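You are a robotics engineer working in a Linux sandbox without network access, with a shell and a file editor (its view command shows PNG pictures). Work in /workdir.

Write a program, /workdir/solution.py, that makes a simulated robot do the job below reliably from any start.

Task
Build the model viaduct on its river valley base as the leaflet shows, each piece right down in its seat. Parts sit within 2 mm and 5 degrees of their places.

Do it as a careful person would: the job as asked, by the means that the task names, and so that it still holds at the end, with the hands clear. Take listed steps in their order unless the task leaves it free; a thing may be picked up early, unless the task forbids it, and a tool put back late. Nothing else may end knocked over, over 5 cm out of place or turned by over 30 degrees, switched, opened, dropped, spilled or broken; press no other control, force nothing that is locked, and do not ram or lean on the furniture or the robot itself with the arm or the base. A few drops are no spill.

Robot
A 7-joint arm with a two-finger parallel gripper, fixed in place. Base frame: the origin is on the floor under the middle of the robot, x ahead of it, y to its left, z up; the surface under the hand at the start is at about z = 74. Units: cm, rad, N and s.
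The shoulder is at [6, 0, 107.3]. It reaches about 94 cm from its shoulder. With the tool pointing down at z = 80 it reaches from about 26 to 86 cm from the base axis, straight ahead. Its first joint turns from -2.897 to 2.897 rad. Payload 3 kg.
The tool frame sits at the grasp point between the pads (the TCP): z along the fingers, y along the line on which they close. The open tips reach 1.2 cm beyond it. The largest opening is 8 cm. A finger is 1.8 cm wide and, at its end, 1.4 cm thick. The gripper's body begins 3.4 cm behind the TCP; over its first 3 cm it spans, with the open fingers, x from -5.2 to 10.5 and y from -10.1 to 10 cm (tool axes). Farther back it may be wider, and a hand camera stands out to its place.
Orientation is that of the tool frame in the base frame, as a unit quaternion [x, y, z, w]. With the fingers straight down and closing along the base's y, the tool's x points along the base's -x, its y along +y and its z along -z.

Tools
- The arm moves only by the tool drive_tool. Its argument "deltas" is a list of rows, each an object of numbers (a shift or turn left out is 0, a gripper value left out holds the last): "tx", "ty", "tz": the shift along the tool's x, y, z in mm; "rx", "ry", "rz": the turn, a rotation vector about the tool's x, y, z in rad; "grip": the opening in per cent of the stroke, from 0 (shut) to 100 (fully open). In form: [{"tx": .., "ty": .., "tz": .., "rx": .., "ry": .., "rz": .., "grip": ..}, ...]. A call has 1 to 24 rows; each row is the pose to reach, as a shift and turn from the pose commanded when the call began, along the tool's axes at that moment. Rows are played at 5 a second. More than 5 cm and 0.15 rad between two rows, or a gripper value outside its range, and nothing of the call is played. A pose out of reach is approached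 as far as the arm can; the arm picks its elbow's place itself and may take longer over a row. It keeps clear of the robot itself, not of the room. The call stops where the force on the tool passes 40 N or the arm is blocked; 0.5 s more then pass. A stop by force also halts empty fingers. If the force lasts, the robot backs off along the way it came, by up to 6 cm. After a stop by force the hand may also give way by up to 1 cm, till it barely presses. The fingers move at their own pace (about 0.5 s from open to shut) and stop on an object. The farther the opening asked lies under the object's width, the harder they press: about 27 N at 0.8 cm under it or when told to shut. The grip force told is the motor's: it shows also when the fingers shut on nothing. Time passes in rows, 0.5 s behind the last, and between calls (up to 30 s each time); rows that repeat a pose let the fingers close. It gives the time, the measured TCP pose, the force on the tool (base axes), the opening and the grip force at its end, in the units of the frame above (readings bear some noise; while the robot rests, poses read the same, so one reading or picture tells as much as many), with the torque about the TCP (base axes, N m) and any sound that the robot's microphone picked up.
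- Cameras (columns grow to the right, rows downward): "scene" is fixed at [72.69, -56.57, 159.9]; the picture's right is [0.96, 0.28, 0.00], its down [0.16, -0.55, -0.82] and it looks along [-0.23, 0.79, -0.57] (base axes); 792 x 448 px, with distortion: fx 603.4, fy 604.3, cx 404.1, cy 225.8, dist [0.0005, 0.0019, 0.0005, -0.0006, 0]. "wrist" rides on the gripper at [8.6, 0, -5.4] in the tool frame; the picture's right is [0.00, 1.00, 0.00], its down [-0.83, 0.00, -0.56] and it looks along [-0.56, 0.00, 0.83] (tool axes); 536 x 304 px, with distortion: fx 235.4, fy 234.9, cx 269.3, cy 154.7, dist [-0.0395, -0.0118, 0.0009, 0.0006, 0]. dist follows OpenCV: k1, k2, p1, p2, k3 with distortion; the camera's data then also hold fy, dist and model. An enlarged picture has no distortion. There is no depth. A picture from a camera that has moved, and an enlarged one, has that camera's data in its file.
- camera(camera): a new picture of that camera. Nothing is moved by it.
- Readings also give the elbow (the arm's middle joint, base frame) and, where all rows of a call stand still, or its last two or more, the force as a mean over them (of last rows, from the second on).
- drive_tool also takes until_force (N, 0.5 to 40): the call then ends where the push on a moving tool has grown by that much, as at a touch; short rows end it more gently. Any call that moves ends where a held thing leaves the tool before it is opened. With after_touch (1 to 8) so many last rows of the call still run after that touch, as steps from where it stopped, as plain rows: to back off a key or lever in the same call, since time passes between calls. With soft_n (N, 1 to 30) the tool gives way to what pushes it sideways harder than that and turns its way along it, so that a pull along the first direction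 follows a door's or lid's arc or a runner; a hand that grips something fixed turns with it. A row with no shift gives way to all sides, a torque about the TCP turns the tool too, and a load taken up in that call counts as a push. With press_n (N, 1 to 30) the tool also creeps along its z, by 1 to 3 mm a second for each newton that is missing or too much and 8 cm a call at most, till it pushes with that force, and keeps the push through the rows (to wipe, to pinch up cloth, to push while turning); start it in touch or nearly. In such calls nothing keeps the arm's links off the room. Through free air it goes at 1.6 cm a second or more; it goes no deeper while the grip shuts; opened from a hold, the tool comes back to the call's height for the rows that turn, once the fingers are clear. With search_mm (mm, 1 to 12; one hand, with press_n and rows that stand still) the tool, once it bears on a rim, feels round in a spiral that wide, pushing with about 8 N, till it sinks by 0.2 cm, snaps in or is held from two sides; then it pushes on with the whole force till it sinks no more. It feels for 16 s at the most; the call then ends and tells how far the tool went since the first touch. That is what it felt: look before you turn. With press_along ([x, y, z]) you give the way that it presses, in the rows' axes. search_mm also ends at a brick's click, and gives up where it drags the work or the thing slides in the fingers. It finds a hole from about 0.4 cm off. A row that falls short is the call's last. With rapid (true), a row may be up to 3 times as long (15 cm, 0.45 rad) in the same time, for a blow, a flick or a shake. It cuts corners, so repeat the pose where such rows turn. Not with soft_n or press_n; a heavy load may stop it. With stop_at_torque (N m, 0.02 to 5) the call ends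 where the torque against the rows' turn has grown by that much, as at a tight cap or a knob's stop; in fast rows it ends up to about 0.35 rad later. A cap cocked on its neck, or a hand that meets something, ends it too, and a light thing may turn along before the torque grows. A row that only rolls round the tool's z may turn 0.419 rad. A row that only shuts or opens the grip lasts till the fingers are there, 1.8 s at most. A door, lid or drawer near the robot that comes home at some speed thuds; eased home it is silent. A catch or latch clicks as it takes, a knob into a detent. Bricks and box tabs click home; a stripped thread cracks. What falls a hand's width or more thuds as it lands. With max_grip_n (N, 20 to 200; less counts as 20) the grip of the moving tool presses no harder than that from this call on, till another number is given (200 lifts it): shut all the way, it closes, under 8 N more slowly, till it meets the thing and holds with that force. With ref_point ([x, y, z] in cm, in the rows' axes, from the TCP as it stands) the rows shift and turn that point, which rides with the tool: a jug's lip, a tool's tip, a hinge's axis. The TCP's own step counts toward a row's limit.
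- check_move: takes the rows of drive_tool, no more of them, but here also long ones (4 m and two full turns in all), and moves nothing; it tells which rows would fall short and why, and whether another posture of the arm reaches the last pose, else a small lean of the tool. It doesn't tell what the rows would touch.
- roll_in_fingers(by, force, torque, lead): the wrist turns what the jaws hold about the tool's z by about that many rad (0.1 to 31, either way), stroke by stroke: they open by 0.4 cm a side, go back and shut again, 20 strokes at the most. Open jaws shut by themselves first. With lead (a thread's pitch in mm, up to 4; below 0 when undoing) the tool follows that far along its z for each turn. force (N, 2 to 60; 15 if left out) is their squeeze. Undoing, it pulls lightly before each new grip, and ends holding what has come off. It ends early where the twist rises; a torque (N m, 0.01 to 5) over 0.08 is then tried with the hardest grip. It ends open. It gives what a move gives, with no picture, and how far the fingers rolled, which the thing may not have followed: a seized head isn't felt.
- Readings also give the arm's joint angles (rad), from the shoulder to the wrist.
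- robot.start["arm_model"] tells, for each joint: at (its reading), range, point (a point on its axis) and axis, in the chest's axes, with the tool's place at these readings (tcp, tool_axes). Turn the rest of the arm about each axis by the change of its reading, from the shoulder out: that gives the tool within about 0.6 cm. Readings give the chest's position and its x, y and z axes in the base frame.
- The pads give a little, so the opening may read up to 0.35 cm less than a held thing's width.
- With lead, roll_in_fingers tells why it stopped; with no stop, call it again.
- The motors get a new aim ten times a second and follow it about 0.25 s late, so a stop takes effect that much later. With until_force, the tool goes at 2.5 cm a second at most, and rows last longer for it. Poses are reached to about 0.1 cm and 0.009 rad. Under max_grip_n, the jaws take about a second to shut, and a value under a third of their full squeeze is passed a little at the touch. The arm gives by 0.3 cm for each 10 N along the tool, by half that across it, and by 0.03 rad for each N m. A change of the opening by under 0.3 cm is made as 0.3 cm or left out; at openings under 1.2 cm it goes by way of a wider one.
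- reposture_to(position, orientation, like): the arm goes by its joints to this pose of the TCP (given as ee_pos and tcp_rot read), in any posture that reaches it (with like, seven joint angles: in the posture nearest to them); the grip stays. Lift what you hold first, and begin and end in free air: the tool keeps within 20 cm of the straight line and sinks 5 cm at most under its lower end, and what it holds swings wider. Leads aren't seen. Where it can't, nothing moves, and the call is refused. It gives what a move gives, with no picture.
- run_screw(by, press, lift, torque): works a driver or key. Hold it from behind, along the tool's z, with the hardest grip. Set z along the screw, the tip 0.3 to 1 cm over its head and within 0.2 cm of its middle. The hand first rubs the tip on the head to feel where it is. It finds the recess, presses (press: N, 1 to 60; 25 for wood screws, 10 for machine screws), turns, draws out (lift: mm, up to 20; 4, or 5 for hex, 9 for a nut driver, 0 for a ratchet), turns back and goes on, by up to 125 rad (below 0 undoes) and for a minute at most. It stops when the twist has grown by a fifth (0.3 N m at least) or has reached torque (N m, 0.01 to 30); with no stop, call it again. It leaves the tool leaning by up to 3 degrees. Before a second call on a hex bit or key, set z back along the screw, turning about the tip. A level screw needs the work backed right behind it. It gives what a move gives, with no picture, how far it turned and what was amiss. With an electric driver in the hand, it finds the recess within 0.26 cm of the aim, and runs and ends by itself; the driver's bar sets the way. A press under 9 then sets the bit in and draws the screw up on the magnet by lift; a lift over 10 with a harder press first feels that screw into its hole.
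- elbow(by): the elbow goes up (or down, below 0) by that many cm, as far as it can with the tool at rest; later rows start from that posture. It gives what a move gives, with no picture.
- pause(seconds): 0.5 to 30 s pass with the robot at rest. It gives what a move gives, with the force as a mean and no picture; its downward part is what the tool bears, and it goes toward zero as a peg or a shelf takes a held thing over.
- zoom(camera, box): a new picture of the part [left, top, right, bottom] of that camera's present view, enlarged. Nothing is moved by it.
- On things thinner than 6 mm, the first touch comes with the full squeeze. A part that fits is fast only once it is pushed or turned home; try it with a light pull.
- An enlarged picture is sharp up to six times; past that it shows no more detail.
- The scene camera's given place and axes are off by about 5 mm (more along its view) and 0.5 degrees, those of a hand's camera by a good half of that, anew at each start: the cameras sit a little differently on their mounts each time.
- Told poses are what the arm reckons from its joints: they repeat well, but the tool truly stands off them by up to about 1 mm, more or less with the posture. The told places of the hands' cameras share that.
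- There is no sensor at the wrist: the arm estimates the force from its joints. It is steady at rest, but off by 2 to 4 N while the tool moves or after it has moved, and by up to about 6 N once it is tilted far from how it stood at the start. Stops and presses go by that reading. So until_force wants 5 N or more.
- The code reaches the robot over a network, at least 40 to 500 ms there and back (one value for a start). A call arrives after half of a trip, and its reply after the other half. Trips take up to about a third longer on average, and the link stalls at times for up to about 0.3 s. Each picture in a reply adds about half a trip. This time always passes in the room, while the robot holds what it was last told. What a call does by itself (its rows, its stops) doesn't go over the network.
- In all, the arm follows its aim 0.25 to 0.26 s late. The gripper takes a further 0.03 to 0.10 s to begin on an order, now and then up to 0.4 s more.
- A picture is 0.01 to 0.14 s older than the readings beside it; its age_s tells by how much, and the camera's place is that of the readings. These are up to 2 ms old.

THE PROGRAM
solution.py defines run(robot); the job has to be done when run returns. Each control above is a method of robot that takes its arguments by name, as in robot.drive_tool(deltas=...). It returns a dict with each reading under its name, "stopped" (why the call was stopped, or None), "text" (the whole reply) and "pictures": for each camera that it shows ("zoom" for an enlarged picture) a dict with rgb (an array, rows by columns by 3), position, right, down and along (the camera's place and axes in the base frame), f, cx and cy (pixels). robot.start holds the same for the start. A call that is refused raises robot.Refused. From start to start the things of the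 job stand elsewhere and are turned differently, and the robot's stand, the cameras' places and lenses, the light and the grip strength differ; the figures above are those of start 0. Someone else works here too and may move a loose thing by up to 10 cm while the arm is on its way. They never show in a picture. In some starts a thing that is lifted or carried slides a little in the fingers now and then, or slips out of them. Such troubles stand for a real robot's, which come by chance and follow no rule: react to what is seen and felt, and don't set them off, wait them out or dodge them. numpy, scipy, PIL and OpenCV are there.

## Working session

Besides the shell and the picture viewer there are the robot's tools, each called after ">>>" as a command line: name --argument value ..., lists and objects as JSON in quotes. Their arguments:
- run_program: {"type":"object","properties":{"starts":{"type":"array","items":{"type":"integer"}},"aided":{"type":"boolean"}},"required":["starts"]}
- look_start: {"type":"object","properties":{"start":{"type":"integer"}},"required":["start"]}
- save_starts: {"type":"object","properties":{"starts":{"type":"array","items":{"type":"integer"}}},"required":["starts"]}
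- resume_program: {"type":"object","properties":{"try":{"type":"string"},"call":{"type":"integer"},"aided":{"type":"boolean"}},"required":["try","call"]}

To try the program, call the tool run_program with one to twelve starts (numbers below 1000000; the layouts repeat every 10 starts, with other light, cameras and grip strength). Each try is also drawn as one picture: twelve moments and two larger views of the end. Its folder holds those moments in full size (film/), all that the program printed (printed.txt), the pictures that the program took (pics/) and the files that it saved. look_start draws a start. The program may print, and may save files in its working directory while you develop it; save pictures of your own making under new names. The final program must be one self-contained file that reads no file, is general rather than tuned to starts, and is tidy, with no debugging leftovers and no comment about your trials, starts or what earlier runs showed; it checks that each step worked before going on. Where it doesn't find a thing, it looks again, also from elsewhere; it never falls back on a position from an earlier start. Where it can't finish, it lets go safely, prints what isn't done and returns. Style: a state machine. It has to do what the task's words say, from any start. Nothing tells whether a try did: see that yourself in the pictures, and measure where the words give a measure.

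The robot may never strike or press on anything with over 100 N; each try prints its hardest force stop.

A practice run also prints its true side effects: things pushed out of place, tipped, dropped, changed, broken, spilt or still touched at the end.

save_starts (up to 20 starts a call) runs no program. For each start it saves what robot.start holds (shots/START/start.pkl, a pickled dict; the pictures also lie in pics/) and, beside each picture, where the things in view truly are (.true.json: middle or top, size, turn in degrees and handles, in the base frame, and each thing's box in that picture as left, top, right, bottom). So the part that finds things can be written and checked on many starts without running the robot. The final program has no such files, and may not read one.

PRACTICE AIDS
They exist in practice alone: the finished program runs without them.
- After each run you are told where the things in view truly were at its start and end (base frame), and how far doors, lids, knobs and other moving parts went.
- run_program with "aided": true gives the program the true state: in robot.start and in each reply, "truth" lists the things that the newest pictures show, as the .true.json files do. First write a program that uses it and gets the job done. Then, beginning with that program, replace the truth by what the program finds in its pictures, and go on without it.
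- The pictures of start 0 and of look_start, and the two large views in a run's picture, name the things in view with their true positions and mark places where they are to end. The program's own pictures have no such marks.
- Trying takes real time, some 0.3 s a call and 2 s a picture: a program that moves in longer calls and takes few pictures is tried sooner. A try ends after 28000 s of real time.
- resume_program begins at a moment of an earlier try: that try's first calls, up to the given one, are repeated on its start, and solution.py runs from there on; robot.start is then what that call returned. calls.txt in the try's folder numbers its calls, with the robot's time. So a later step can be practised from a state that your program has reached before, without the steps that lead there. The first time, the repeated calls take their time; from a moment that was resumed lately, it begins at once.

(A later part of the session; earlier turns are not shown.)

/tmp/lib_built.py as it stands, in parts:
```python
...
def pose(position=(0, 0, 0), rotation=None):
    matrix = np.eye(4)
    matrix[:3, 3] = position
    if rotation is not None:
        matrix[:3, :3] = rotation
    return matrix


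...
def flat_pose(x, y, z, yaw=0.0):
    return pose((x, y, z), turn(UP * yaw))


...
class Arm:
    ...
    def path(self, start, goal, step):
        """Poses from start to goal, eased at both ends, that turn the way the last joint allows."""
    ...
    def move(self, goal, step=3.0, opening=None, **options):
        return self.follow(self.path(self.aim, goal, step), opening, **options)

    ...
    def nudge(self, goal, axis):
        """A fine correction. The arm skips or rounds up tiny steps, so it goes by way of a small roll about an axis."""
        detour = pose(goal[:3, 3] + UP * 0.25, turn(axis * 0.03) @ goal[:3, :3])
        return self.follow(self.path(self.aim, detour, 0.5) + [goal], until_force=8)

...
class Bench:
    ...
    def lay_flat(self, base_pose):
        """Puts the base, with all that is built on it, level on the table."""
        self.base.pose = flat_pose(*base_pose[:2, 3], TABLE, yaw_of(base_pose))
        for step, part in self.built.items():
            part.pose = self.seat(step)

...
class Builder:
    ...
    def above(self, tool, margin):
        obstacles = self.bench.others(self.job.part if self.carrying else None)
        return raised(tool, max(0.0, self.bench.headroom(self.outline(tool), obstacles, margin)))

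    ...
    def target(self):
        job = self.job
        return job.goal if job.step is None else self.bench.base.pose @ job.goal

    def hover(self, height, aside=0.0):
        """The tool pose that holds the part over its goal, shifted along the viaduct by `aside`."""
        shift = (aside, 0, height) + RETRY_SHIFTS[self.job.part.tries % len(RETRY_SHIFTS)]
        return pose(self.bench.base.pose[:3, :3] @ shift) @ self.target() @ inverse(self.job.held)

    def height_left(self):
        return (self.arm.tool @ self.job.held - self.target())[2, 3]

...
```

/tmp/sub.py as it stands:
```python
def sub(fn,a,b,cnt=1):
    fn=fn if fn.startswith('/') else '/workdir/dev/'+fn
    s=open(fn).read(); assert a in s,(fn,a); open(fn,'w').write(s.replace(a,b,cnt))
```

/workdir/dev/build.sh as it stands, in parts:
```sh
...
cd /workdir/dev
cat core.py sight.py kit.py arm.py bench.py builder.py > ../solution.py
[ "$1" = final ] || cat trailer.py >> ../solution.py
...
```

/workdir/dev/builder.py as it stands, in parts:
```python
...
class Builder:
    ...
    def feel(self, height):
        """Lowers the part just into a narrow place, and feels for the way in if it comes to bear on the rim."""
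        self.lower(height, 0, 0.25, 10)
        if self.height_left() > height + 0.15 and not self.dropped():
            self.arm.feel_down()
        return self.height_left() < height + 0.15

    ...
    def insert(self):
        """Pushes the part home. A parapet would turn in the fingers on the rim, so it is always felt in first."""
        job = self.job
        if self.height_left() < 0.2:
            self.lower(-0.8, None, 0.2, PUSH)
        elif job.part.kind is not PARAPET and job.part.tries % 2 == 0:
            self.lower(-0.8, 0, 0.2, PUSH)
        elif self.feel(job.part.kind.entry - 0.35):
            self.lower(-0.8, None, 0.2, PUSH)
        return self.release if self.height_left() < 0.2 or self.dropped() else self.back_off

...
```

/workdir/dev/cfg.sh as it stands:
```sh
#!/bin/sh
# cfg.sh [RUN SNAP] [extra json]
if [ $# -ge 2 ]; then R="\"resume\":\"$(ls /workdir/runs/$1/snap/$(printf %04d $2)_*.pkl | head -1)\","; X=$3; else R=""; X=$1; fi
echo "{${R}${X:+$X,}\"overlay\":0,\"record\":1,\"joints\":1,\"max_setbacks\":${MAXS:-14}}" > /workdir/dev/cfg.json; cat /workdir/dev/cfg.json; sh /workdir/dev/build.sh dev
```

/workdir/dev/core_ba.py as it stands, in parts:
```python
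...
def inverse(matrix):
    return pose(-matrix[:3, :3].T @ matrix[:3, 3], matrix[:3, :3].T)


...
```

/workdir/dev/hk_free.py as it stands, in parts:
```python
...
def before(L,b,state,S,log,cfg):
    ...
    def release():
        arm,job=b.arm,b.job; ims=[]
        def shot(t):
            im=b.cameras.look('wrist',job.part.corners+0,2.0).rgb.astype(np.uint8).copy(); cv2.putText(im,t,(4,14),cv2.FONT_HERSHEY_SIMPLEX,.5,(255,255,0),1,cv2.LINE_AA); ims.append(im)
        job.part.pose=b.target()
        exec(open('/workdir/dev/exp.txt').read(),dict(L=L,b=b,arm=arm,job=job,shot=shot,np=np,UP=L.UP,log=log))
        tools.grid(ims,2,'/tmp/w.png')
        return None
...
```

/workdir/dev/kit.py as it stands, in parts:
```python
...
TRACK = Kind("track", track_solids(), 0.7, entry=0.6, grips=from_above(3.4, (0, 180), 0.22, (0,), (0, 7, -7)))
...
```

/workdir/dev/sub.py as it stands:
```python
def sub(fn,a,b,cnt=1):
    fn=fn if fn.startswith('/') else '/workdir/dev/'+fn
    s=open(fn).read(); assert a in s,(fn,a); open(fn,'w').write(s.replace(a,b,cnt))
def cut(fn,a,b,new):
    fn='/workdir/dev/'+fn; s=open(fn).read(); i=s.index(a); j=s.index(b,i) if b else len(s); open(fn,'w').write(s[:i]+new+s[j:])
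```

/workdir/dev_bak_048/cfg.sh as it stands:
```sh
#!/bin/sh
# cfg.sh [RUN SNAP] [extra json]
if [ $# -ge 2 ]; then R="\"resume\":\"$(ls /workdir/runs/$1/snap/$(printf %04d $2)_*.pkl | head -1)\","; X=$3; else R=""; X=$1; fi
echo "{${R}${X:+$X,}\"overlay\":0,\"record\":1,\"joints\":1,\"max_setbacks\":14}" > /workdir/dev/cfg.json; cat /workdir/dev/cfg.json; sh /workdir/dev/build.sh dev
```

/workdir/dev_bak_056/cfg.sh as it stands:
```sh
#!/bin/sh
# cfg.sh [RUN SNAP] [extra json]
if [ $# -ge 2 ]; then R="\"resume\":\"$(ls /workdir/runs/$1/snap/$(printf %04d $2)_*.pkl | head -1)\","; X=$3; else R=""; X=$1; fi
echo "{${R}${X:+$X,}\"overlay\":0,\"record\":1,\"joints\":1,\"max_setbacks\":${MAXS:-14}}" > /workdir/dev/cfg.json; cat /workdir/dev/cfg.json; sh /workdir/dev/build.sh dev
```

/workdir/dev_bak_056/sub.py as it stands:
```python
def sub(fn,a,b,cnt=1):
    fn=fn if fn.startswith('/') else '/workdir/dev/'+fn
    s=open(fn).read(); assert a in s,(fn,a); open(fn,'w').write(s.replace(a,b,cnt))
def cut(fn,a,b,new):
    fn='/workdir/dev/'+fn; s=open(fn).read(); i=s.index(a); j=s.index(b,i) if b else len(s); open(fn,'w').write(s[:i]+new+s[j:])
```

```bash
cd /workdir; cat > dev/huts.py <<'E'
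# huts.py RUN : for each start, a wrist picture that shows the hut's seat, taken after the hut was released
import sys,glob,re,cv2,numpy as np,os
ims=[]
for d in sorted(glob.glob('/workdir/runs/%s_start*'%sys.argv[1])):
    fs=sorted(glob.glob(d+'/pics/*_zoom.png'),key=lambda f:int(os.path.basename(f).split('_')[0]))
    im=cv2.resize(cv2.imread(fs[-int(sys.argv[2]) if len(sys.argv)>2 else -7]),(428,243))
    cv2.putText(im,d.split('start')[1],(4,16),cv2.FONT_HERSHEY_SIMPLEX,.6,(0,255,255),2); ims.append(im)
while len(ims)%3: ims.append(ims[0]*0)
cv2.imwrite('/tmp/w.png',np.vstack([np.hstack(ims[i:i+3]) for i in range(0,len(ims),3)]))
E
python3 dev/huts.py 057; ls runs/057_start132/snap | sed -n '60,75p'
```

```text
(no output)
```

View /tmp/w.png

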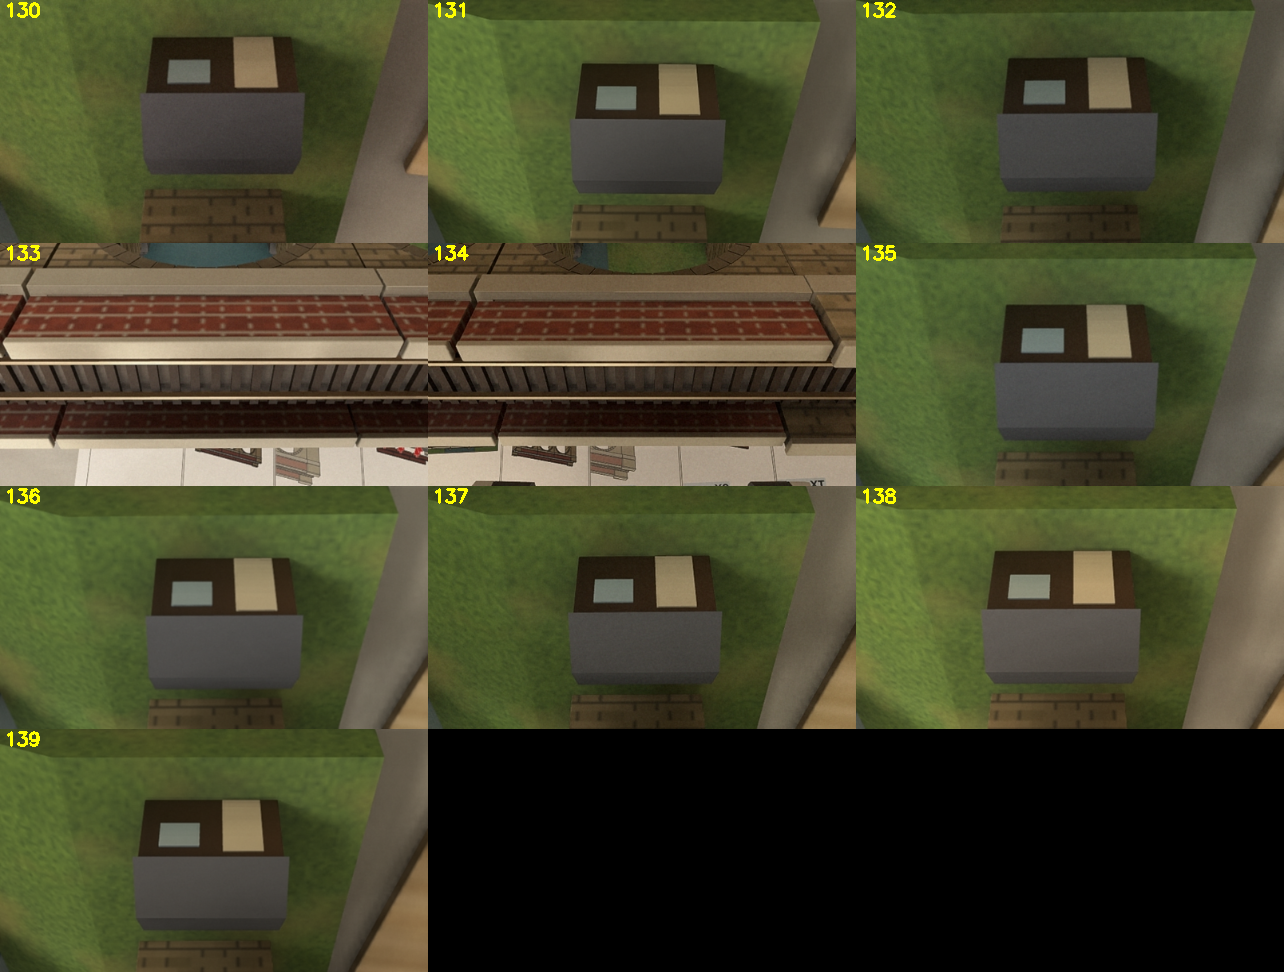

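```bash
cd /workdir; for s in 133 134; do python3 dev/q.py 057_start$s "step 16" 70 | grep -A40 "VERIFY b16" | cut -c1-150; done; ls runs/057_start132/snap
```

```text
VERIFY b16 
   L366 hut q=0.58 d=[-0.04 0.02 0] r=[0.1 -0.0 -0.2] (+5, best 0.58)
   L372 base q=0.70 d=[-0.01 0 0.01] r=[-0.0 0.0 0.0]
   L373 hut q=0.60 d=[-0.03 0.02 -0.02] r=[0.4 -0.0 -0.2] (+1, best 0.61)
SELECT b17 
LAST_LOOK b17 
   #382 n=9  -> [38.38 67.55 96.31] yaw-137.4 lean11.4 F[1.4 1.7 -0.5] gap5.66/0  
   L375 base q=0.55 d=[-0.07 0.09 -0.03] r=[-0.2 -0.1 -0.0] (+3, best 0.55)
   L379 parapet q=0.62 d=[0.12 0.01 0.01] r=[0.5 -0.1 -0.1] (+1, best 0.63)
   L381 base q=0.56 d=[-0.01 0.04 -0.01] r=[-0.1 -0.1 0.0] (+3, best 0.56)
   L385 parapet q=0.41 d=[0.15 -0.02 -0.21] r=[0.1 -0.2 -0.2] (+3, best 0.62 after d=[0.12 0 0.04] r=[1.2 -0.5 -0.5])
   #385 n=6  -> [45.71 59.74 96.27] yaw-137.4 lean11.4 F[2.1 2.7 -0.9] gap5.66/0  
   L389 base q=0.53 d=[0.03 0.03 -0.04] r=[0.0 0.1 0.0] (+3, best 0.53)
   L393 parapet q=0.63 d=[0 -0.04 0.04] r=[0.6 -0.1 0.1] (+1, best 0.64)
   L395 base q=0.55 d=[0.02 -0.02 -0.03] r=[-0.0 0.1 -0.0] (+3, best 0.55)
   L399 parapet q=0.47 d=[0.02 0.05 -0.07] r=[0.0 -0.1 0.1] (+3, best 0.47)
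   #388 n=3  -> [43.85 58.06 96.40] yaw-137.3 lean11.6 F[2.2 2.3 -0.3] gap5.66/0  
   L403 base q=0.51 d=[0.01 0.01 0.01] r=[-0.1 0.0 0.0] (+3, best 0.51)
   L407 parapet q=0.40 d=[-0.01 0.05 -0.02] r=[2.2 0.0 0.2] (+3, best 0.58)
   #391 n=6  -> [53.00 51.76 96.36] yaw-137.3 lean11.6 F[-0.5 2.6 -1.2] gap5.66/0  
   L411 base q=0.54 d=[0.03 0.03 -0.01] r=[0.0 0.1 0.0] (+3, best 0.54)
   L415 parapet q=0.44 d=[-0.04 -0.03 0.03] r=[0.7 -0.1 0.2] (+3, best 0.65 after d=[0.05 -0.16 0.13] r=[1.7 -0.1 0.2])
   #394 n=3  -> [54.47 53.16 96.37] yaw-137.3 lean11.6 F[0.9 0.8 0.0] gap5.66/0  
   L419 base q=0.46 d=[0.05 0 -0.01] r=[0.0 0.1 -0.1] (+3, best 0.46)
   L423 parapet q=0.57 d=[-0.04 -0.02 0.04] r=[0.4 -0.1 0.1] (+1, best 0.63)
   L425 base q=0.57 d=[0.02 -0.03 -0.01] r=[0.0 0.1 -0.0] (+3, best 0.57)
   L429 parapet q=0.48 d=[0 0.05 -0.03] r=[1.3 -0.3 0.1] (+3, best 0.51)
   #397 n=4  -> [54.50 53.25 104.01] yaw-137.2 lean11.6 F[1.0 4.0 0.4] gap5.66/0  
   #398 n=2  -> [54.47 53.23 104.02] yaw-137.2 lean11.6 F[0.8 4.0 0.5] gap8.00/0  

VERIFY b16 
   L352 hut q=0.65 d=[0.03 0.04 -0] r=[0.0 -0.0 -0.0] (+1, best 0.65)
   L354 base q=0.74 d=[0.01 0.02 -0.01] r=[-0.0 0.0 -0.0]
   L355 hut q=0.63 d=[0.02 0.02 -0.03] r=[0.1 -0.1 -0.0] (+1, best 0.67)
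SELECT b17 
LAST_LOOK b17 
   #364 n=9  -> [39.46 68.65 96.31] yaw-140.2 lean11.5 F[-1.8 -0.6 -0.1] gap5.56/0  
   L357 base q=0.54 d=[0.01 0.07 -0.03] r=[-0.0 -0.0 0.1] (+3, best 0.54)
   L361 parapet q=0.63 d=[0.06 -0.02 0.03] r=[0.7 0.0 -0.1] (+1, best 0.63)
   L363 base q=0.56 d=[-0.01 0 -0.02] r=[-0.0 -0.0 -0.0] (+3, best 0.56)
   L367 parapet q=0.41 d=[0.01 0.05 -0.04] r=[0.9 -0.1 0.0] (+3, best 0.45)
   #367 n=6  -> [46.48 60.47 96.33] yaw-140.0 lean11.3 F[-1.7 0.2 1.2] gap5.56/0  
   L371 base q=0.56 d=[0 0 -0.04] r=[-0.0 0.0 0.0] (+3, best 0.56)
   L375 parapet q=0.68 d=[0 -0.04 0.06] r=[0.6 -0.1 0.1] (+1, best 0.69)
   L377 base q=0.56 d=[0 0 -0.02] r=[0.0 0.0 -0.0] (+3, best 0.56)
   L381 parapet q=0.63 d=[0.04 0.10 -0.08] r=[1.0 -0.3 -0.1] (+3, best 0.63)
   #370 n=3  -> [44.50 58.86 96.49] yaw-140.0 lean11.4 F[0.1 0.2 -1.1] gap5.56/0  
   L385 base q=0.55 d=[0.01 0 -0.01] r=[-0.0 0.0 0.0] (+3, best 0.55)
   L389 parapet q=0.66 d=[0 0.04 -0.01] r=[1.9 -0.1 -0.0] (+1, best 0.69)
   #373 n=6  -> [53.32 52.11 96.32] yaw-140.0 lean11.3 F[0.5 0.5 -0.7] gap5.56/0  
   L391 base q=0.57 d=[0.02 0 -0.03] r=[0.1 0.1 0.0] (+3, best 0.57)
   L395 parapet q=0.49 d=[-0.03 -0.03 0.02] r=[0.5 -0.2 0.2] (+3, best 0.54)
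   L399 base q=0.59 d=[0.02 -0.04 -0.03] r=[0.1 0.0 -0.1] (+3, best 0.59)
   L403 parapet q=0.59 d=[0.09 0.04 -0.04] r=[0.7 -0.2 0.1] (+3, best 0.59)
   #376 n=4  -> [53.28 52.13 104.00] yaw-139.9 lean11.4 F[-0.5 0.1 -0.1] gap5.56/0  
   #377 n=2  -> [53.31 52.14 104.02] yaw-140.0 lean11.4 F[-0.6 0.1 -0.1] gap7.96/0  

0015_select.pkl
0022_align.pkl
0032_select.pkl
0039_align.pkl
0049_select.pkl
0056_align.pkl
0066_select.pkl
0073_align.pkl
0083_select.pkl
0090_align.pkl
0100_select.pkl
0117_select.pkl
0125_align.pkl
0135_select.pkl
0142_align.pkl
0153_select.pkl
0161_align.pkl
0172_select.pkl
0180_align.pkl
0194_select.pkl
0203_align.pkl
0218_align.pkl
0231_align.pkl
0243_align.pkl
0258_select.pkl
0266_align.pkl
0277_select.pkl
0285_align.pkl
0296_select.pkl
0304_align.pkl
0319_select.pkl
0326_align.pkl
0337_select.pkl
0345_align.pkl
0356_select.pkl
0364_align.pkl
0379_select.pkl
0383_select.pkl
0390_align.pkl
0403_select.pkl
```

```bash
cd /workdir; python3 - <<'E'
import sys; sys.path.insert(0,'dev')
from sub import *
sub('builder.py','''        """Pushes the part home. A parapet would turn in the fingers on the rim, so it is always felt in first."""''',
'''        """Pushes the part home. A parapet would turn in the fingers on the rim, so it is always felt in first.

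        The long track sinks halfway while one of its ends is still on a rim, so it is felt right down."""''')
sub('builder.py','''        elif self.feel(job.part.kind.entry - 0.35):''','''        elif self.feel(0.0 if job.part.kind is TRACK else job.part.kind.entry - 0.35):''')
E
MAXS=4 sh dev/cfg.sh 057_start132 218 '"stop_built":10'
```

```text
{"resume":"/workdir/runs/057_start132/snap/0218_align.pkl","stop_built":10,"overlay":0,"record":1,"joints":1,"max_setbacks":4}
2157 ../solution.py
```

>>> resume_program --try "057_start132" --call 218

```text
start 132: the program ran to its end; ended at 427 s after 15 calls; force stops 0; side effects: none; picture: runs/058_start132/film.png
truly, at the start (base frame, cm): river valley base middle [44.6, 60.1, 76.2], turned -41.0 degrees; pier footing middle [50.1, 22.7, 76.1], turned -42.0 degrees; viaduct pier middle [58.5, 28.9, 77.6], turned -42.0 degrees; viaduct abutment middle [64.6, 36.9, 81.9], turned -42.0 degrees; pier footing middle [54.7, 18.5, 76.1], turned -42.0 degrees; viaduct pier middle [64.4, 23.5, 77.6], turned -42.0 degrees; viaduct abutment middle [71.4, 30.7, 81.9], turned -42.0 degrees; viaduct arch middle [6.4, 68.5, 77.9], turned -40.0 degrees; viaduct arch middle [13.1, 76.4, 77.9], turned -40.0 degrees; viaduct arch middle [19.9, 84.4, 77.9], turned -40.0 degrees; ballasted track middle [29.4, 42.0, 75.2], turned -39.0 degrees; brick parapet middle [21.7, 54.9, 76.0], turned -39.0 degrees; brick parapet middle [32.6, 46.1, 76.0], turned -39.0 degrees; brick parapet middle [43.5, 37.3, 76.0], turned -39.0 degrees; brick parapet middle [24.0, 57.7, 76.0], turned -39.0 degrees; brick parapet middle [34.9, 48.9, 76.0], turned -39.0 degrees
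truly, at the end (base frame, cm): river valley base middle [44.6, 60.1, 76.2], turned -41.0 degrees; pier footing middle [41.8, 65.1, 76.9], turned -41.0 degrees; viaduct pier middle [41.9, 65.2, 80.6], turned -41.0 degrees; viaduct abutment middle [32.9, 73.0, 84.9], turned 139.0 degrees; pier footing middle [50.0, 58.1, 76.9], turned -41.0 degrees; viaduct pier middle [50.0, 58.1, 80.6], turned -41.0 degrees; viaduct abutment middle [59.0, 50.2, 84.9], turned -41.0 degrees; viaduct arch middle [37.8, 68.7, 86.4], turned -41.0 degrees; viaduct arch middle [54.1, 54.5, 86.4], turned 139.0 degrees; viaduct arch middle [46.0, 61.6, 86.4], turned -41.0 degrees; ballasted track middle [45.9, 61.6, 90.3], turned -41.0 degrees; brick parapet middle [21.7, 54.9, 76.0], turned -39.0 degrees; brick parapet middle [32.6, 46.1, 76.0], turned -39.0 degrees; brick parapet middle [43.5, 37.3, 76.0], turned -39.0 degrees; brick parapet middle [24.0, 57.7, 76.0], turned -39.0 degrees; brick parapet middle [34.9, 48.9, 76.0], turned -39.0 degrees
built 10 calls 233 clock 426 real 33
```

```bash
cd /workdir; python3 dev/q.py 058_start132 "ALIGN" 40 | cut -c1-170; grep -n "TEXT" runs/058_start132/log.txt | head -3 | cut -c1-400
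```

```text
ALIGN b9 
   L001 base q=0.97 d=[-0.04 0.01 0.01] r=[-0.0 0.0 0.0]
   L002 track q=0.87 d=[0 0 -0.02] r=[0.3 -0.0 -0.0]
   #221 n=8 uf9 -> [45.87 61.62 92.22] yaw-41.4 lean0.1 F[1.0 -0.9 -0.2] gap3.35/31  
   L003 base q=0.82 d=[0.03 0.08 -0.01] r=[-0.2 0.1 -0.1]
   L004 track q=0.81 d=[0 0 -0.01] r=[0.0 -0.1 0.0]
INSERT b9 
   #224 n=7 uf10 -> [45.85 61.65 91.01] yaw-41.1 lean0.1 F[0.1 -0.3 0.5] gap3.35/31  
   #225 n=6 uf14.0 -> [45.87 61.64 90.99] yaw-41.2 lean0.2 F[-2.0 -3.1 12.1] gap3.35/30  
RELEASE b9 
   #226 n=2  -> [45.85 61.63 90.99] yaw-41.2 lean0.1 F[0.4 0.3 1.0] gap5.19/0  
   #227 n=5  -> [45.84 61.65 94.03] yaw-41.2 lean0.1 F[0.9 -0.5 -0.1] gap5.19/0  
VERIFY b9 
   #228 n=20  -> [34.17 71.44 96.32] yaw-131.1 lean11.4 F[0.4 0.3 -0.5] gap5.19/0  
   L005 base q=0.68 d=[-0.03 0.01 -0.09] r=[-0.0 -0.0 0.2] (+1, best 0.69)
   L007 track q=0.59 d=[0 0.05 -0.02] r=[0.5 0.1 -0.1] (+3, best 0.59)
   #231 n=11  -> [57.12 51.17 96.22] yaw-131.1 lean11.4 F[0.2 0.3 0.3] gap5.19/0  
   L011 base q=0.70 d=[0.02 -0.05 -0.05] r=[0.0 0.1 -0.1] (+1, best 0.70)
   L013 track q=0.53 d=[0.01 0.03 -0.04] r=[0.4 -0.1 -0.1] (+3, best 0.53)
SELECT b10 
```

```bash
cd /workdir; cat dev/hk_home.py dev/hk_dip.py; grep -n "hook" dev/devhook.py
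```

```text
"""dev-only: in a resumed run, robot.start is the moment of resuming"""
def before(L,b,state,S,log,cfg):
    st=type(b.arm.robot).start
    st['ee_pos']=[21.88, 44.33, 108.18]; st['tcp_rot']=[0.0, 1.0, 0.0, 0.0]; st['joint angles']=[1.216, -0.237, 0.01, 2.306, 0.002, 1.073, 1.223]
import numpy as np
from tools import f
S0=dict(k=0)
def before(L,b,state,S,log,cfg):
    n=state.__name__; arm=b.arm
    if n=='pass_between' and S0['k']<len(cfg['errs']):
        e=cfg['errs'][S0['k']]; log('TRIAL',e)
        b.bench.lay_flat(b.bench.base.pose@L.pose((e,0,0)))
    if n=='back_off': log('RESULT failed',cfg['errs'][min(S0['k'],len(cfg['errs'])-1)]); S0['k']+=1
    if n=='insert' and S0['k']<len(cfg['errs']):
        log('RESULT ok',cfg['errs'][S0['k']],f(L.pose_twist(b.job.held@b.job.grip.tool))); S0['k']+=1
        arm.move(b.above(arm.aim,1.0),0.6); return b.align
107:                if 'hook' in cfg:
108:                    import importlib; state=importlib.import_module(cfg['hook']).before(L,b,state,S,log,cfg) or state
```

```bash
cd /workdir; cat > dev/hk_yaw.py <<'E'
import numpy as np
from tools import f
S0=dict(k=0)
def before(L,b,state,S,log,cfg):
    n=state.__name__; arm=b.arm; errs=cfg['errs']
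    if n=='insert' and S0['k']<len(errs):
        yaw,dy=errs[S0['k']]; log('TRIAL',yaw,dy); b.job.part.tries=1
        t=b.target(); m=t@L.flat_pose(0,dy,0,np.radians(yaw))@L.inverse(t)
        b.bench.lay_flat(m@b.bench.base.pose); arm.nudge(b.hover(1.2),b.bench.base.pose[:3,0]); S0['m']=m
    if n=='back_off' and S0['k']<len(errs):
        log('RESULT failed',errs[S0['k']]); S0['k']+=1; b.bench.lay_flat(L.inverse(S0['m'])@b.bench.base.pose)
        arm.move(b.above(arm.aim,1.0),0.6); return b.align
    if n=='release' and S0['k']<len(errs):
        log('RESULT ok',errs[S0['k']],b.height_left()); S0['k']+=1; b.bench.lay_flat(L.inverse(S0['m'])@b.bench.base.pose)
        arm.move(b.above(arm.aim,1.0),0.6); return b.align
E
MAXS=4 sh dev/cfg.sh 057_start132 218 '"stop_built":10,"hook":"hk_yaw","errs":[[-0.5,0.08],[0.5,0.08],[0.5,-0.15],[-0.6,-0.15],[0.7,0]]'
```

```text
{"resume":"/workdir/runs/057_start132/snap/0218_align.pkl","stop_built":10,"hook":"hk_yaw","errs":[[-0.5,0.08],[0.5,0.08],[0.5,-0.15],[-0.6,-0.15],[0.7,0]],"overlay":0,"record":1,"joints":1,"max_setbacks":4}
2157 ../solution.py
```

>>> resume_program --try "057_start132" --call 218

```text
start 132: the program ran to its end; ended at 562 s after 87 calls; force stops 0; side effects: none; picture: runs/059_start132/film.png
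truly, at the start (base frame, cm): river valley base middle [44.6, 60.1, 76.2], turned -41.0 degrees; pier footing middle [50.1, 22.7, 76.1], turned -42.0 degrees; viaduct pier middle [58.5, 28.9, 77.6], turned -42.0 degrees; viaduct abutment middle [64.6, 36.9, 81.9], turned -42.0 degrees; pier footing middle [54.7, 18.5, 76.1], turned -42.0 degrees; viaduct pier middle [64.4, 23.5, 77.6], turned -42.0 degrees; viaduct abutment middle [71.4, 30.7, 81.9], turned -42.0 degrees; viaduct arch middle [6.4, 68.5, 77.9], turned -40.0 degrees; viaduct arch middle [13.1, 76.4, 77.9], turned -40.0 degrees; viaduct arch middle [19.9, 84.4, 77.9], turned -40.0 degrees; ballasted track middle [29.4, 42.0, 75.2], turned -39.0 degrees; brick parapet middle [21.7, 54.9, 76.0], turned -39.0 degrees; brick parapet middle [32.6, 46.1, 76.0], turned -39.0 degrees; brick parapet middle [43.5, 37.3, 76.0], turned -39.0 degrees; brick parapet middle [24.0, 57.7, 76.0], turned -39.0 degrees; brick parapet middle [34.9, 48.9, 76.0], turned -39.0 degrees
truly, at the end (base frame, cm): river valley base middle [44.6, 60.1, 76.2], turned -41.0 degrees; pier footing middle [41.8, 65.1, 76.9], turned -40.0 degrees; viaduct pier middle [41.8, 65.1, 80.6], turned -41.0 degrees; viaduct abutment middle [18.3, 78.8, 76.9], turned 115.0 degrees; pier footing middle [50.0, 58.1, 76.9], turned -40.0 degrees; viaduct pier middle [50.0, 58.1, 80.6], turned -40.0 degrees; viaduct abutment middle [65.6, 35.5, 76.9], turned -43.0 degrees; viaduct arch middle [34.8, 68.2, 80.3], turned -41.0 degrees; viaduct arch middle [59.7, 58.1, 78.5], turned -159.0 degrees; viaduct arch middle [45.9, 61.6, 86.4], turned -41.0 degrees; ballasted track middle [46.1, 61.6, 90.3], turned -41.0 degrees; brick parapet middle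 [21.7, 54.9, 76.0], turned -39.0 degrees; brick parapet middle [32.6, 46.1, 76.0], turned -39.0 degrees; brick parapet middle [43.5, 37.3, 76.0], turned -39.0 degrees; brick parapet middle [24.0, 57.7, 76.0], turned -39.0 degrees; brick parapet middle [34.9, 48.9, 76.0], turned -39.0 degrees
built 10 calls 305 clock 561 real 305
```

```bash
cd /workdir; python3 dev/q.py 059_start132 "ALIGN" 140 | grep -v "^   L" | cut -c1-170; grep -n "TEXT" runs/059_start132/log.txt | head -6 | cut -c1-400
```

```text
ALIGN b9 
   #221 n=8 uf9 -> [45.87 61.61 92.24] yaw-41.4 lean0.1 F[0.6 -1.1 -0.2] gap3.35/31  
INSERT b9 
TRIAL -0.5 0.08
   #224 n=2 uf8 -> [45.94 61.62 92.20] yaw-41.8 lean0.4 F[0.5 0.1 -0.4] gap3.35/31  
   #225 n=7 uf10 -> [45.93 61.76 91.24] yaw-41.7 lean0.3 F[0.4 -0.6 3.5] gap3.35/31  
   #226 n=2 SPIRAL -> [45.87 61.53 90.95] yaw-40.4 lean2.0 F[1.8 0.7 8.7] gap3.35/31  
   #227 n=5 uf14.0 -> [45.88 61.55 90.94] yaw-40.4 lean2.0 F[-0.7 -3.4 19.8] gap3.35/31  
RELEASE b9 
RESULT ok [-0.5, 0.08] -0.09482332085153189
   #228 n=11  -> [45.74 61.55 94.79] yaw-40.3 lean2.5 F[0.0 -0.7 -1.6] gap3.35/31  
   #231 n=2 uf8 -> [45.79 61.73 94.55] yaw-40.6 lean1.7 F[0.1 0.9 -0.2] gap3.35/31  
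   #234 n=8 uf9 -> [45.84 61.66 92.09] yaw-40.7 lean1.7 F[-0.2 0.3 -0.1] gap3.35/31  
   #237 n=2 uf8 -> [45.90 61.67 92.27] yaw-40.7 lean1.2 F[0.5 -0.2 -0.3] gap3.35/31  
INSERT b9 
TRIAL 0.5 0.08
   #240 n=2 uf8 -> [45.93 61.68 92.16] yaw-40.1 lean0.8 F[1.0 -0.1 -1.7] gap3.35/31  
   #241 n=7 uf10 -> [45.96 61.67 91.19] yaw-40.2 lean1.3 F[1.4 0.6 3.4] gap3.35/30  
   #242 n=6 uf14.0 -> [45.97 61.71 91.18] yaw-40.2 lean1.2 F[-1.5 -2.7 16.2] gap3.35/31  
RELEASE b9 
RESULT ok [0.5, 0.08] 0.11537041903521583
   #243 n=10  -> [45.96 61.67 94.52] yaw-40.1 lean0.8 F[1.2 -0.4 -2.5] gap3.35/31  
   #246 n=3 uf8 -> [45.83 61.62 94.56] yaw-41.1 lean8.5 F[0.7 -0.6 0.5] gap3.35/31  
   #249 n=2 uf8 -> [45.87 61.63 94.60] yaw-40.9 lean14.0 F[0.2 0.0 -1.3] gap3.35/31  
   #252 n=8 uf9 -> [45.86 61.59 92.03] yaw-41.0 lean13.6 F[-0.5 0.0 0.7] gap3.35/31  
INSERT b9 
TRIAL 0.5 -0.15
   #255 n=2 uf8 -> [45.80 61.53 92.10] yaw-40.5 lean13.0 F[0.8 0.1 0.0] gap3.35/31  
   #256 n=7 uf10 -> [45.75 61.50 91.18] yaw-40.6 lean12.9 F[-0.5 0.1 4.7] gap3.35/32  
   #257 n=2 SPIRAL -> [45.82 61.43 91.10] yaw-39.9 lean13.4 F[-1.9 4.9 7.5] gap3.35/31  
   #258 n=7 uf14.0 -> [45.82 61.45 91.10] yaw-40.5 lean13.4 F[0.1 1.6 2.4] gap3.35/31 STOP row 7: the force on the tool changed by as m
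RELEASE b9 
RESULT ok [0.5, -0.15] 0.1425399423742988
   #259 n=8  -> [45.91 61.41 94.46] yaw-40.4 lean13.4 F[0.2 -0.3 -0.6] gap3.35/31  
   #262 n=2 uf8 -> [45.84 61.62 94.42] yaw-40.7 lean13.6 F[0.7 1.0 1.3] gap3.35/31  
   #265 n=8 uf9 -> [45.87 61.60 92.01] yaw-40.7 lean13.6 F[1.0 0.4 0.0] gap3.35/31  
INSERT b9 
TRIAL -0.6 -0.15
   #268 n=2 uf8 -> [45.77 61.48 92.17] yaw-41.4 lean13.5 F[1.2 0.4 -0.1] gap3.35/31  
   #269 n=7 uf10 -> [45.78 61.58 91.28] yaw-41.4 lean13.8 F[-0.6 -0.1 6.4] gap3.35/30  
   #270 n=2 SPIRAL -> [45.37 61.49 91.06] yaw-40.7 lean12.2 F[2.8 -0.2 7.0] gap3.35/31  
   #271 n=6 uf14.0 -> [45.37 61.44 91.08] yaw-40.8 lean12.2 F[3.7 -0.3 2.5] gap3.35/31 STOP row 6: the force on the tool changed by as 
RELEASE b9 
RESULT ok [-0.6, -0.15] 0.11836778481070098
   #272 n=9  -> [45.24 61.48 94.80] yaw-40.8 lean11.9 F[0.9 1.1 0.1] gap3.35/31  
   #275 n=3 uf8 -> [45.75 61.76 94.79] yaw-41.1 lean14.6 F[0.3 0.7 -0.2] gap3.35/32  
   #278 n=2 uf8 -> [45.70 61.70 94.72] yaw-40.6 lean15.7 F[0.9 0.4 0.2] gap3.35/31  
   #281 n=8 uf9 -> [45.74 61.71 92.35] yaw-40.6 lean15.7 F[0.4 1.0 0.5] gap3.35/31  
INSERT b9 
TRIAL 0.7 0
   #284 n=2 uf8 -> [45.80 61.65 92.40] yaw-40.0 lean15.2 F[1.0 0.1 1.0] gap3.35/30  
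   #285 n=7 uf10 -> [45.82 61.66 91.21] yaw-40.1 lean15.3 F[0.0 0.2 0.8] gap3.35/31  
   #286 n=6 uf14.0 -> [45.85 61.73 91.10] yaw-40.2 lean15.6 F[0.4 -1.1 12.4] gap3.35/31  
RELEASE b9 
RESULT ok [0.7, 0] -0.08087146126760558
   #287 n=10  -> [45.81 61.70 94.71] yaw-40.1 lean15.2 F[0.3 -0.3 0.2] gap3.35/30  
   #290 n=2 uf8 -> [45.77 61.65 94.71] yaw-40.7 lean15.5 F[1.3 -0.1 -0.2] gap3.35/31  
   #293 n=8 uf9 -> [45.80 61.69 92.34] yaw-40.8 lean15.4 F[0.5 0.3 -0.3] gap3.35/31  
INSERT b9 
   #296 n=7 uf10 -> [45.88 61.68 91.19] yaw-40.8 lean15.4 F[1.1 0.2 1.3] gap3.35/31  
   #297 n=6 uf14.0 -> [45.93 61.77 91.08] yaw-40.8 lean15.6 F[0.3 -2.5 13.7] gap3.35/32  
RELEASE b9 
   #298 n=2  -> [45.91 61.78 91.10] yaw-40.8 lean15.5 F[1.1 -0.1 1.8] gap5.19/0  
   #299 n=5  -> [45.96 61.67 94.24] yaw-40.8 lean15.5 F[0.9 0.7 1.1] gap5.19/0  
VERIFY b9 
   #300 n=23  -> [34.07 71.33 96.29] yaw-130.6 lean11.5 F[0.4 -0.2 0.5] gap5.19/0  
   #303 n=11  -> [56.99 51.09 96.29] yaw-131.1 lean11.4 F[0.4 1.2 0.6] gap5.19/0  
SELECT b10 

81:      TEXT clock: 482.4 | ee_pos: [45.82, 61.45, 91.1] | tcp_rot: [0.932, -0.344, 0.11, 0.04] | contact_force: [0.1, 1.6, 2.4] | wrist_torque: [-0.1, 0.01, 0.07] | finger_gap: 3.35 | gripper_force: 31.1 | joint angles: [1.339, 0.815, -0.41, 1.335, 0.073, 1.077, -1.428] | elbow: [15.7, 2
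106:      TEXT clock: 513.3 | ee_pos: [45.37, 61.44, 91.08] | tcp_rot: [0.932, -0.347, 0.1, 0.037] | contact_force: [3.7, -0.3, 2.5] | wrist_torque: [-0.07, 0.08, -0.04] | finger_gap: 3.35 | gripper_force: 30.9 | joint angles: [1.292, 0.791, -0.339, 1.349, 0.033, 1.072, -1.401] | elbow: [16
```

View /workdir/runs/059_start132/film.png

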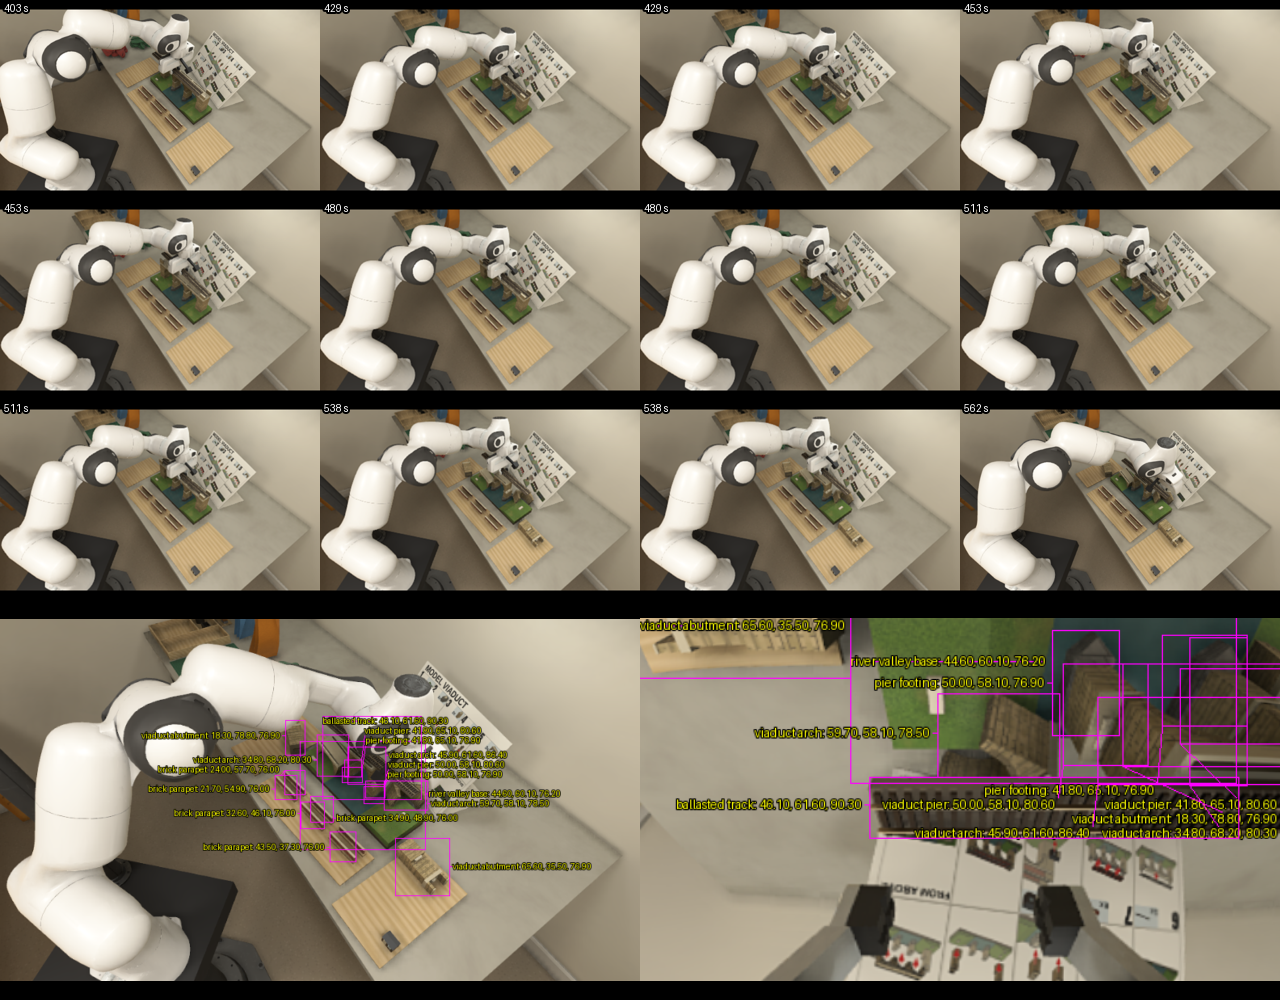

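```bash
cd /workdir; python3 dev/q.py 059_start132 "ALIGN" 140 | cut -c1-130 | sed -n '1,60p'; sed -n '218,245p' runs/059_start132/calls.txt | cut -c1-200; grep -n -i "thud\|sound" runs/059_start132/log.txt | cut -c1-100 | head
```

```text
ALIGN b9 
   L001 base q=0.97 d=[-0.03 0.01 0.01] r=[-0.0 0.0 0.0]
   L002 track q=0.88 d=[0 0 -0.02] r=[0.3 -0.1 -0.0]
   #221 n=8 uf9 -> [45.87 61.61 92.24] yaw-41.4 lean0.1 F[0.6 -1.1 -0.2] gap3.35/31  
   L003 base q=0.82 d=[0.03 0.08 -0.01] r=[-0.2 0.1 -0.1]
   L004 track q=0.82 d=[0 0 -0.01] r=[0.0 -0.1 0.0]
INSERT b9 
TRIAL -0.5 0.08
   #224 n=2 uf8 -> [45.94 61.62 92.20] yaw-41.8 lean0.4 F[0.5 0.1 -0.4] gap3.35/31  
   #225 n=7 uf10 -> [45.93 61.76 91.24] yaw-41.7 lean0.3 F[0.4 -0.6 3.5] gap3.35/31  
   #226 n=2 SPIRAL -> [45.87 61.53 90.95] yaw-40.4 lean2.0 F[1.8 0.7 8.7] gap3.35/31  
   #227 n=5 uf14.0 -> [45.88 61.55 90.94] yaw-40.4 lean2.0 F[-0.7 -3.4 19.8] gap3.35/31  
RELEASE b9 
RESULT ok [-0.5, 0.08] -0.09482332085153189
   #228 n=11  -> [45.74 61.55 94.79] yaw-40.3 lean2.5 F[0.0 -0.7 -1.6] gap3.35/31  
   L005 base q=0.92 d=[-0.01 -0.01 0.01] r=[-0.0 0.0 0.1]
   L006 track q=0.81 d=[0 0.01 -0.01] r=[0.2 -1.1 0.5]
   #231 n=2 uf8 -> [45.79 61.73 94.55] yaw-40.6 lean1.7 F[0.1 0.9 -0.2] gap3.35/31  
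   L007 base q=0.77 d=[-0.01 0.01 0] r=[-0.0 0.0 0.0]
   L008 track q=0.79 d=[0 0.01 0] r=[0.3 -1.1 0.5]
   #234 n=8 uf9 -> [45.84 61.66 92.09] yaw-40.7 lean1.7 F[-0.2 0.3 -0.1] gap3.35/31  
   L009 base q=0.82 d=[0.03 0.03 -0.03] r=[-0.1 0.0 -0.1]
   L010 track q=0.76 d=[0 0.01 0.03] r=[0.2 -0.9 0.5]
   #237 n=2 uf8 -> [45.90 61.67 92.27] yaw-40.7 lean1.2 F[0.5 -0.2 -0.3] gap3.35/31  
   L011 base q=0.83 d=[0 0.01 -0.01] r=[-0.0 -0.0 0.0]
   L012 track q=0.72 d=[0 0.01 0.02] r=[0.1 -0.8 0.5]
INSERT b9 
TRIAL 0.5 0.08
   #240 n=2 uf8 -> [45.93 61.68 92.16] yaw-40.1 lean0.8 F[1.0 -0.1 -1.7] gap3.35/31  
   #241 n=7 uf10 -> [45.96 61.67 91.19] yaw-40.2 lean1.3 F[1.4 0.6 3.4] gap3.35/30  
   #242 n=6 uf14.0 -> [45.97 61.71 91.18] yaw-40.2 lean1.2 F[-1.5 -2.7 16.2] gap3.35/31  
RELEASE b9 
RESULT ok [0.5, 0.08] 0.11537041903521583
   #243 n=10  -> [45.96 61.67 94.52] yaw-40.1 lean0.8 F[1.2 -0.4 -2.5] gap3.35/31  
   L013 base q=0.97 d=[-0.02 -0.02 0.01] r=[-0.0 0.0 0.1]
   L014 track q=0.45 d=[0 -0.03 0.22] r=[-0.4 -0.4 1.0] (+5, best 0.73 after d=[0 0 -0.06] r=[0.2 -7.9 0.2])
   #246 n=3 uf8 -> [45.83 61.62 94.56] yaw-41.1 lean8.5 F[0.7 -0.6 0.5] gap3.35/31  
   L020 base q=0.89 d=[0 0.03 0] r=[-0.0 0.0 0.0]
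   L021 track q=0.52 d=[0 -0.02 0.09] r=[0.6 -0.3 0.5] (+5, best 0.76 after d=[0 0 -0.02] r=[-0.0 -5.3 -0.1])
   #249 n=2 uf8 -> [45.87 61.63 94.60] yaw-40.9 lean14.0 F[0.2 0.0 -1.3] gap3.35/31  
   L027 base q=0.93 d=[0 -0.02 -0.01] r=[-0.0 0.0 0.0]
   L028 track q=0.80 d=[0 0.01 -0.01] r=[0.2 -0.0 0.0]
   #252 n=8 uf9 -> [45.86 61.59 92.03] yaw-41.0 lean13.6 F[-0.5 0.0 0.7] gap3.35/31  
   L029 base q=0.88 d=[0.03 0.05 -0.03] r=[-0.1 0.0 -0.1]
   L030 track q=0.79 d=[0 0.01 0.01] r=[0.0 -0.1 -0.0]
INSERT b9 
TRIAL 0.5 -0.15
   #255 n=2 uf8 -> [45.80 61.53 92.10] yaw-40.5 lean13.0 F[0.8 0.1 0.0] gap3.35/31  
   #256 n=7 uf10 -> [45.75 61.50 91.18] yaw-40.6 lean12.9 F[-0.5 0.1 4.7] gap3.35/32  
   #257 n=2 SPIRAL -> [45.82 61.43 91.10] yaw-39.9 lean13.4 F[-1.9 4.9 7.5] gap3.35/31  
   #258 n=7 uf14.0 -> [45.82 61.45 91.10] yaw-40.5 lean13.4 F[0.1 1.6 2.4] gap3.35/31 STOP row 7: the force on the tool changed by
RELEASE b9 
RESULT ok [0.5, -0.15] 0.1425399423742988
   #259 n=8  -> [45.91 61.41 94.46] yaw-40.4 lean13.4 F[0.2 -0.3 -0.6] gap3.35/31  
   L031 base q=0.87 d=[-0.02 -0.01 -0.01] r=[0.0 0.0 0.3]
   L032 track q=0.79 d=[0 0 -0.01] r=[0.2 0.0 0.1]
   #262 n=2 uf8 -> [45.84 61.62 94.42] yaw-40.7 lean13.6 F[0.7 1.0 1.3] gap3.35/31  
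   L033 base q=0.89 d=[-0.02 -0.03 -0.01] r=[-0.0 -0.0 0.1]
   L034 track q=0.79 d=[0 0.01 -0.02] r=[0.2 0.0 0.1]
   #265 n=8 uf9 -> [45.87 61.60 92.01] yaw-40.7 lean13.6 F[1.0 0.4 0.0] gap3.35/31  
218 404.6 s drive_tool
219 404.9 s zoom
220 405.2 s zoom
221 407.9 s drive_tool
222 408.0 s zoom
223 408.4 s zoom
224 409.9 s drive_tool
225 412.0 s drive_tool
226 429.1 s drive_tool
227 430.9 s drive_tool
228 433.8 s drive_tool
229 434.0 s zoom
230 434.3 s zoom
231 435.8 s drive_tool
232 436.1 s zoom
233 436.4 s zoom
234 439.0 s drive_tool
235 439.2 s zoom
236 439.6 s zoom
237 441.0 s drive_tool
238 441.2 s zoom
239 441.6 s zoom
240 443.0 s drive_tool
241 445.1 s drive_tool
242 447.1 s drive_tool
243 449.8 s drive_tool
244 450.1 s zoom
245 450.4 s zoom
```

```bash
cd /workdir; cp dev_bak_056/builder.py dev/builder.py; for f in core sight kit arm bench builder; do cmp dev/$f.py dev_bak_056/$f.py; done; sh dev/cfg.sh
```

```text
{"overlay":0,"record":1,"joints":1,"max_setbacks":14}
2155 ../solution.py
```

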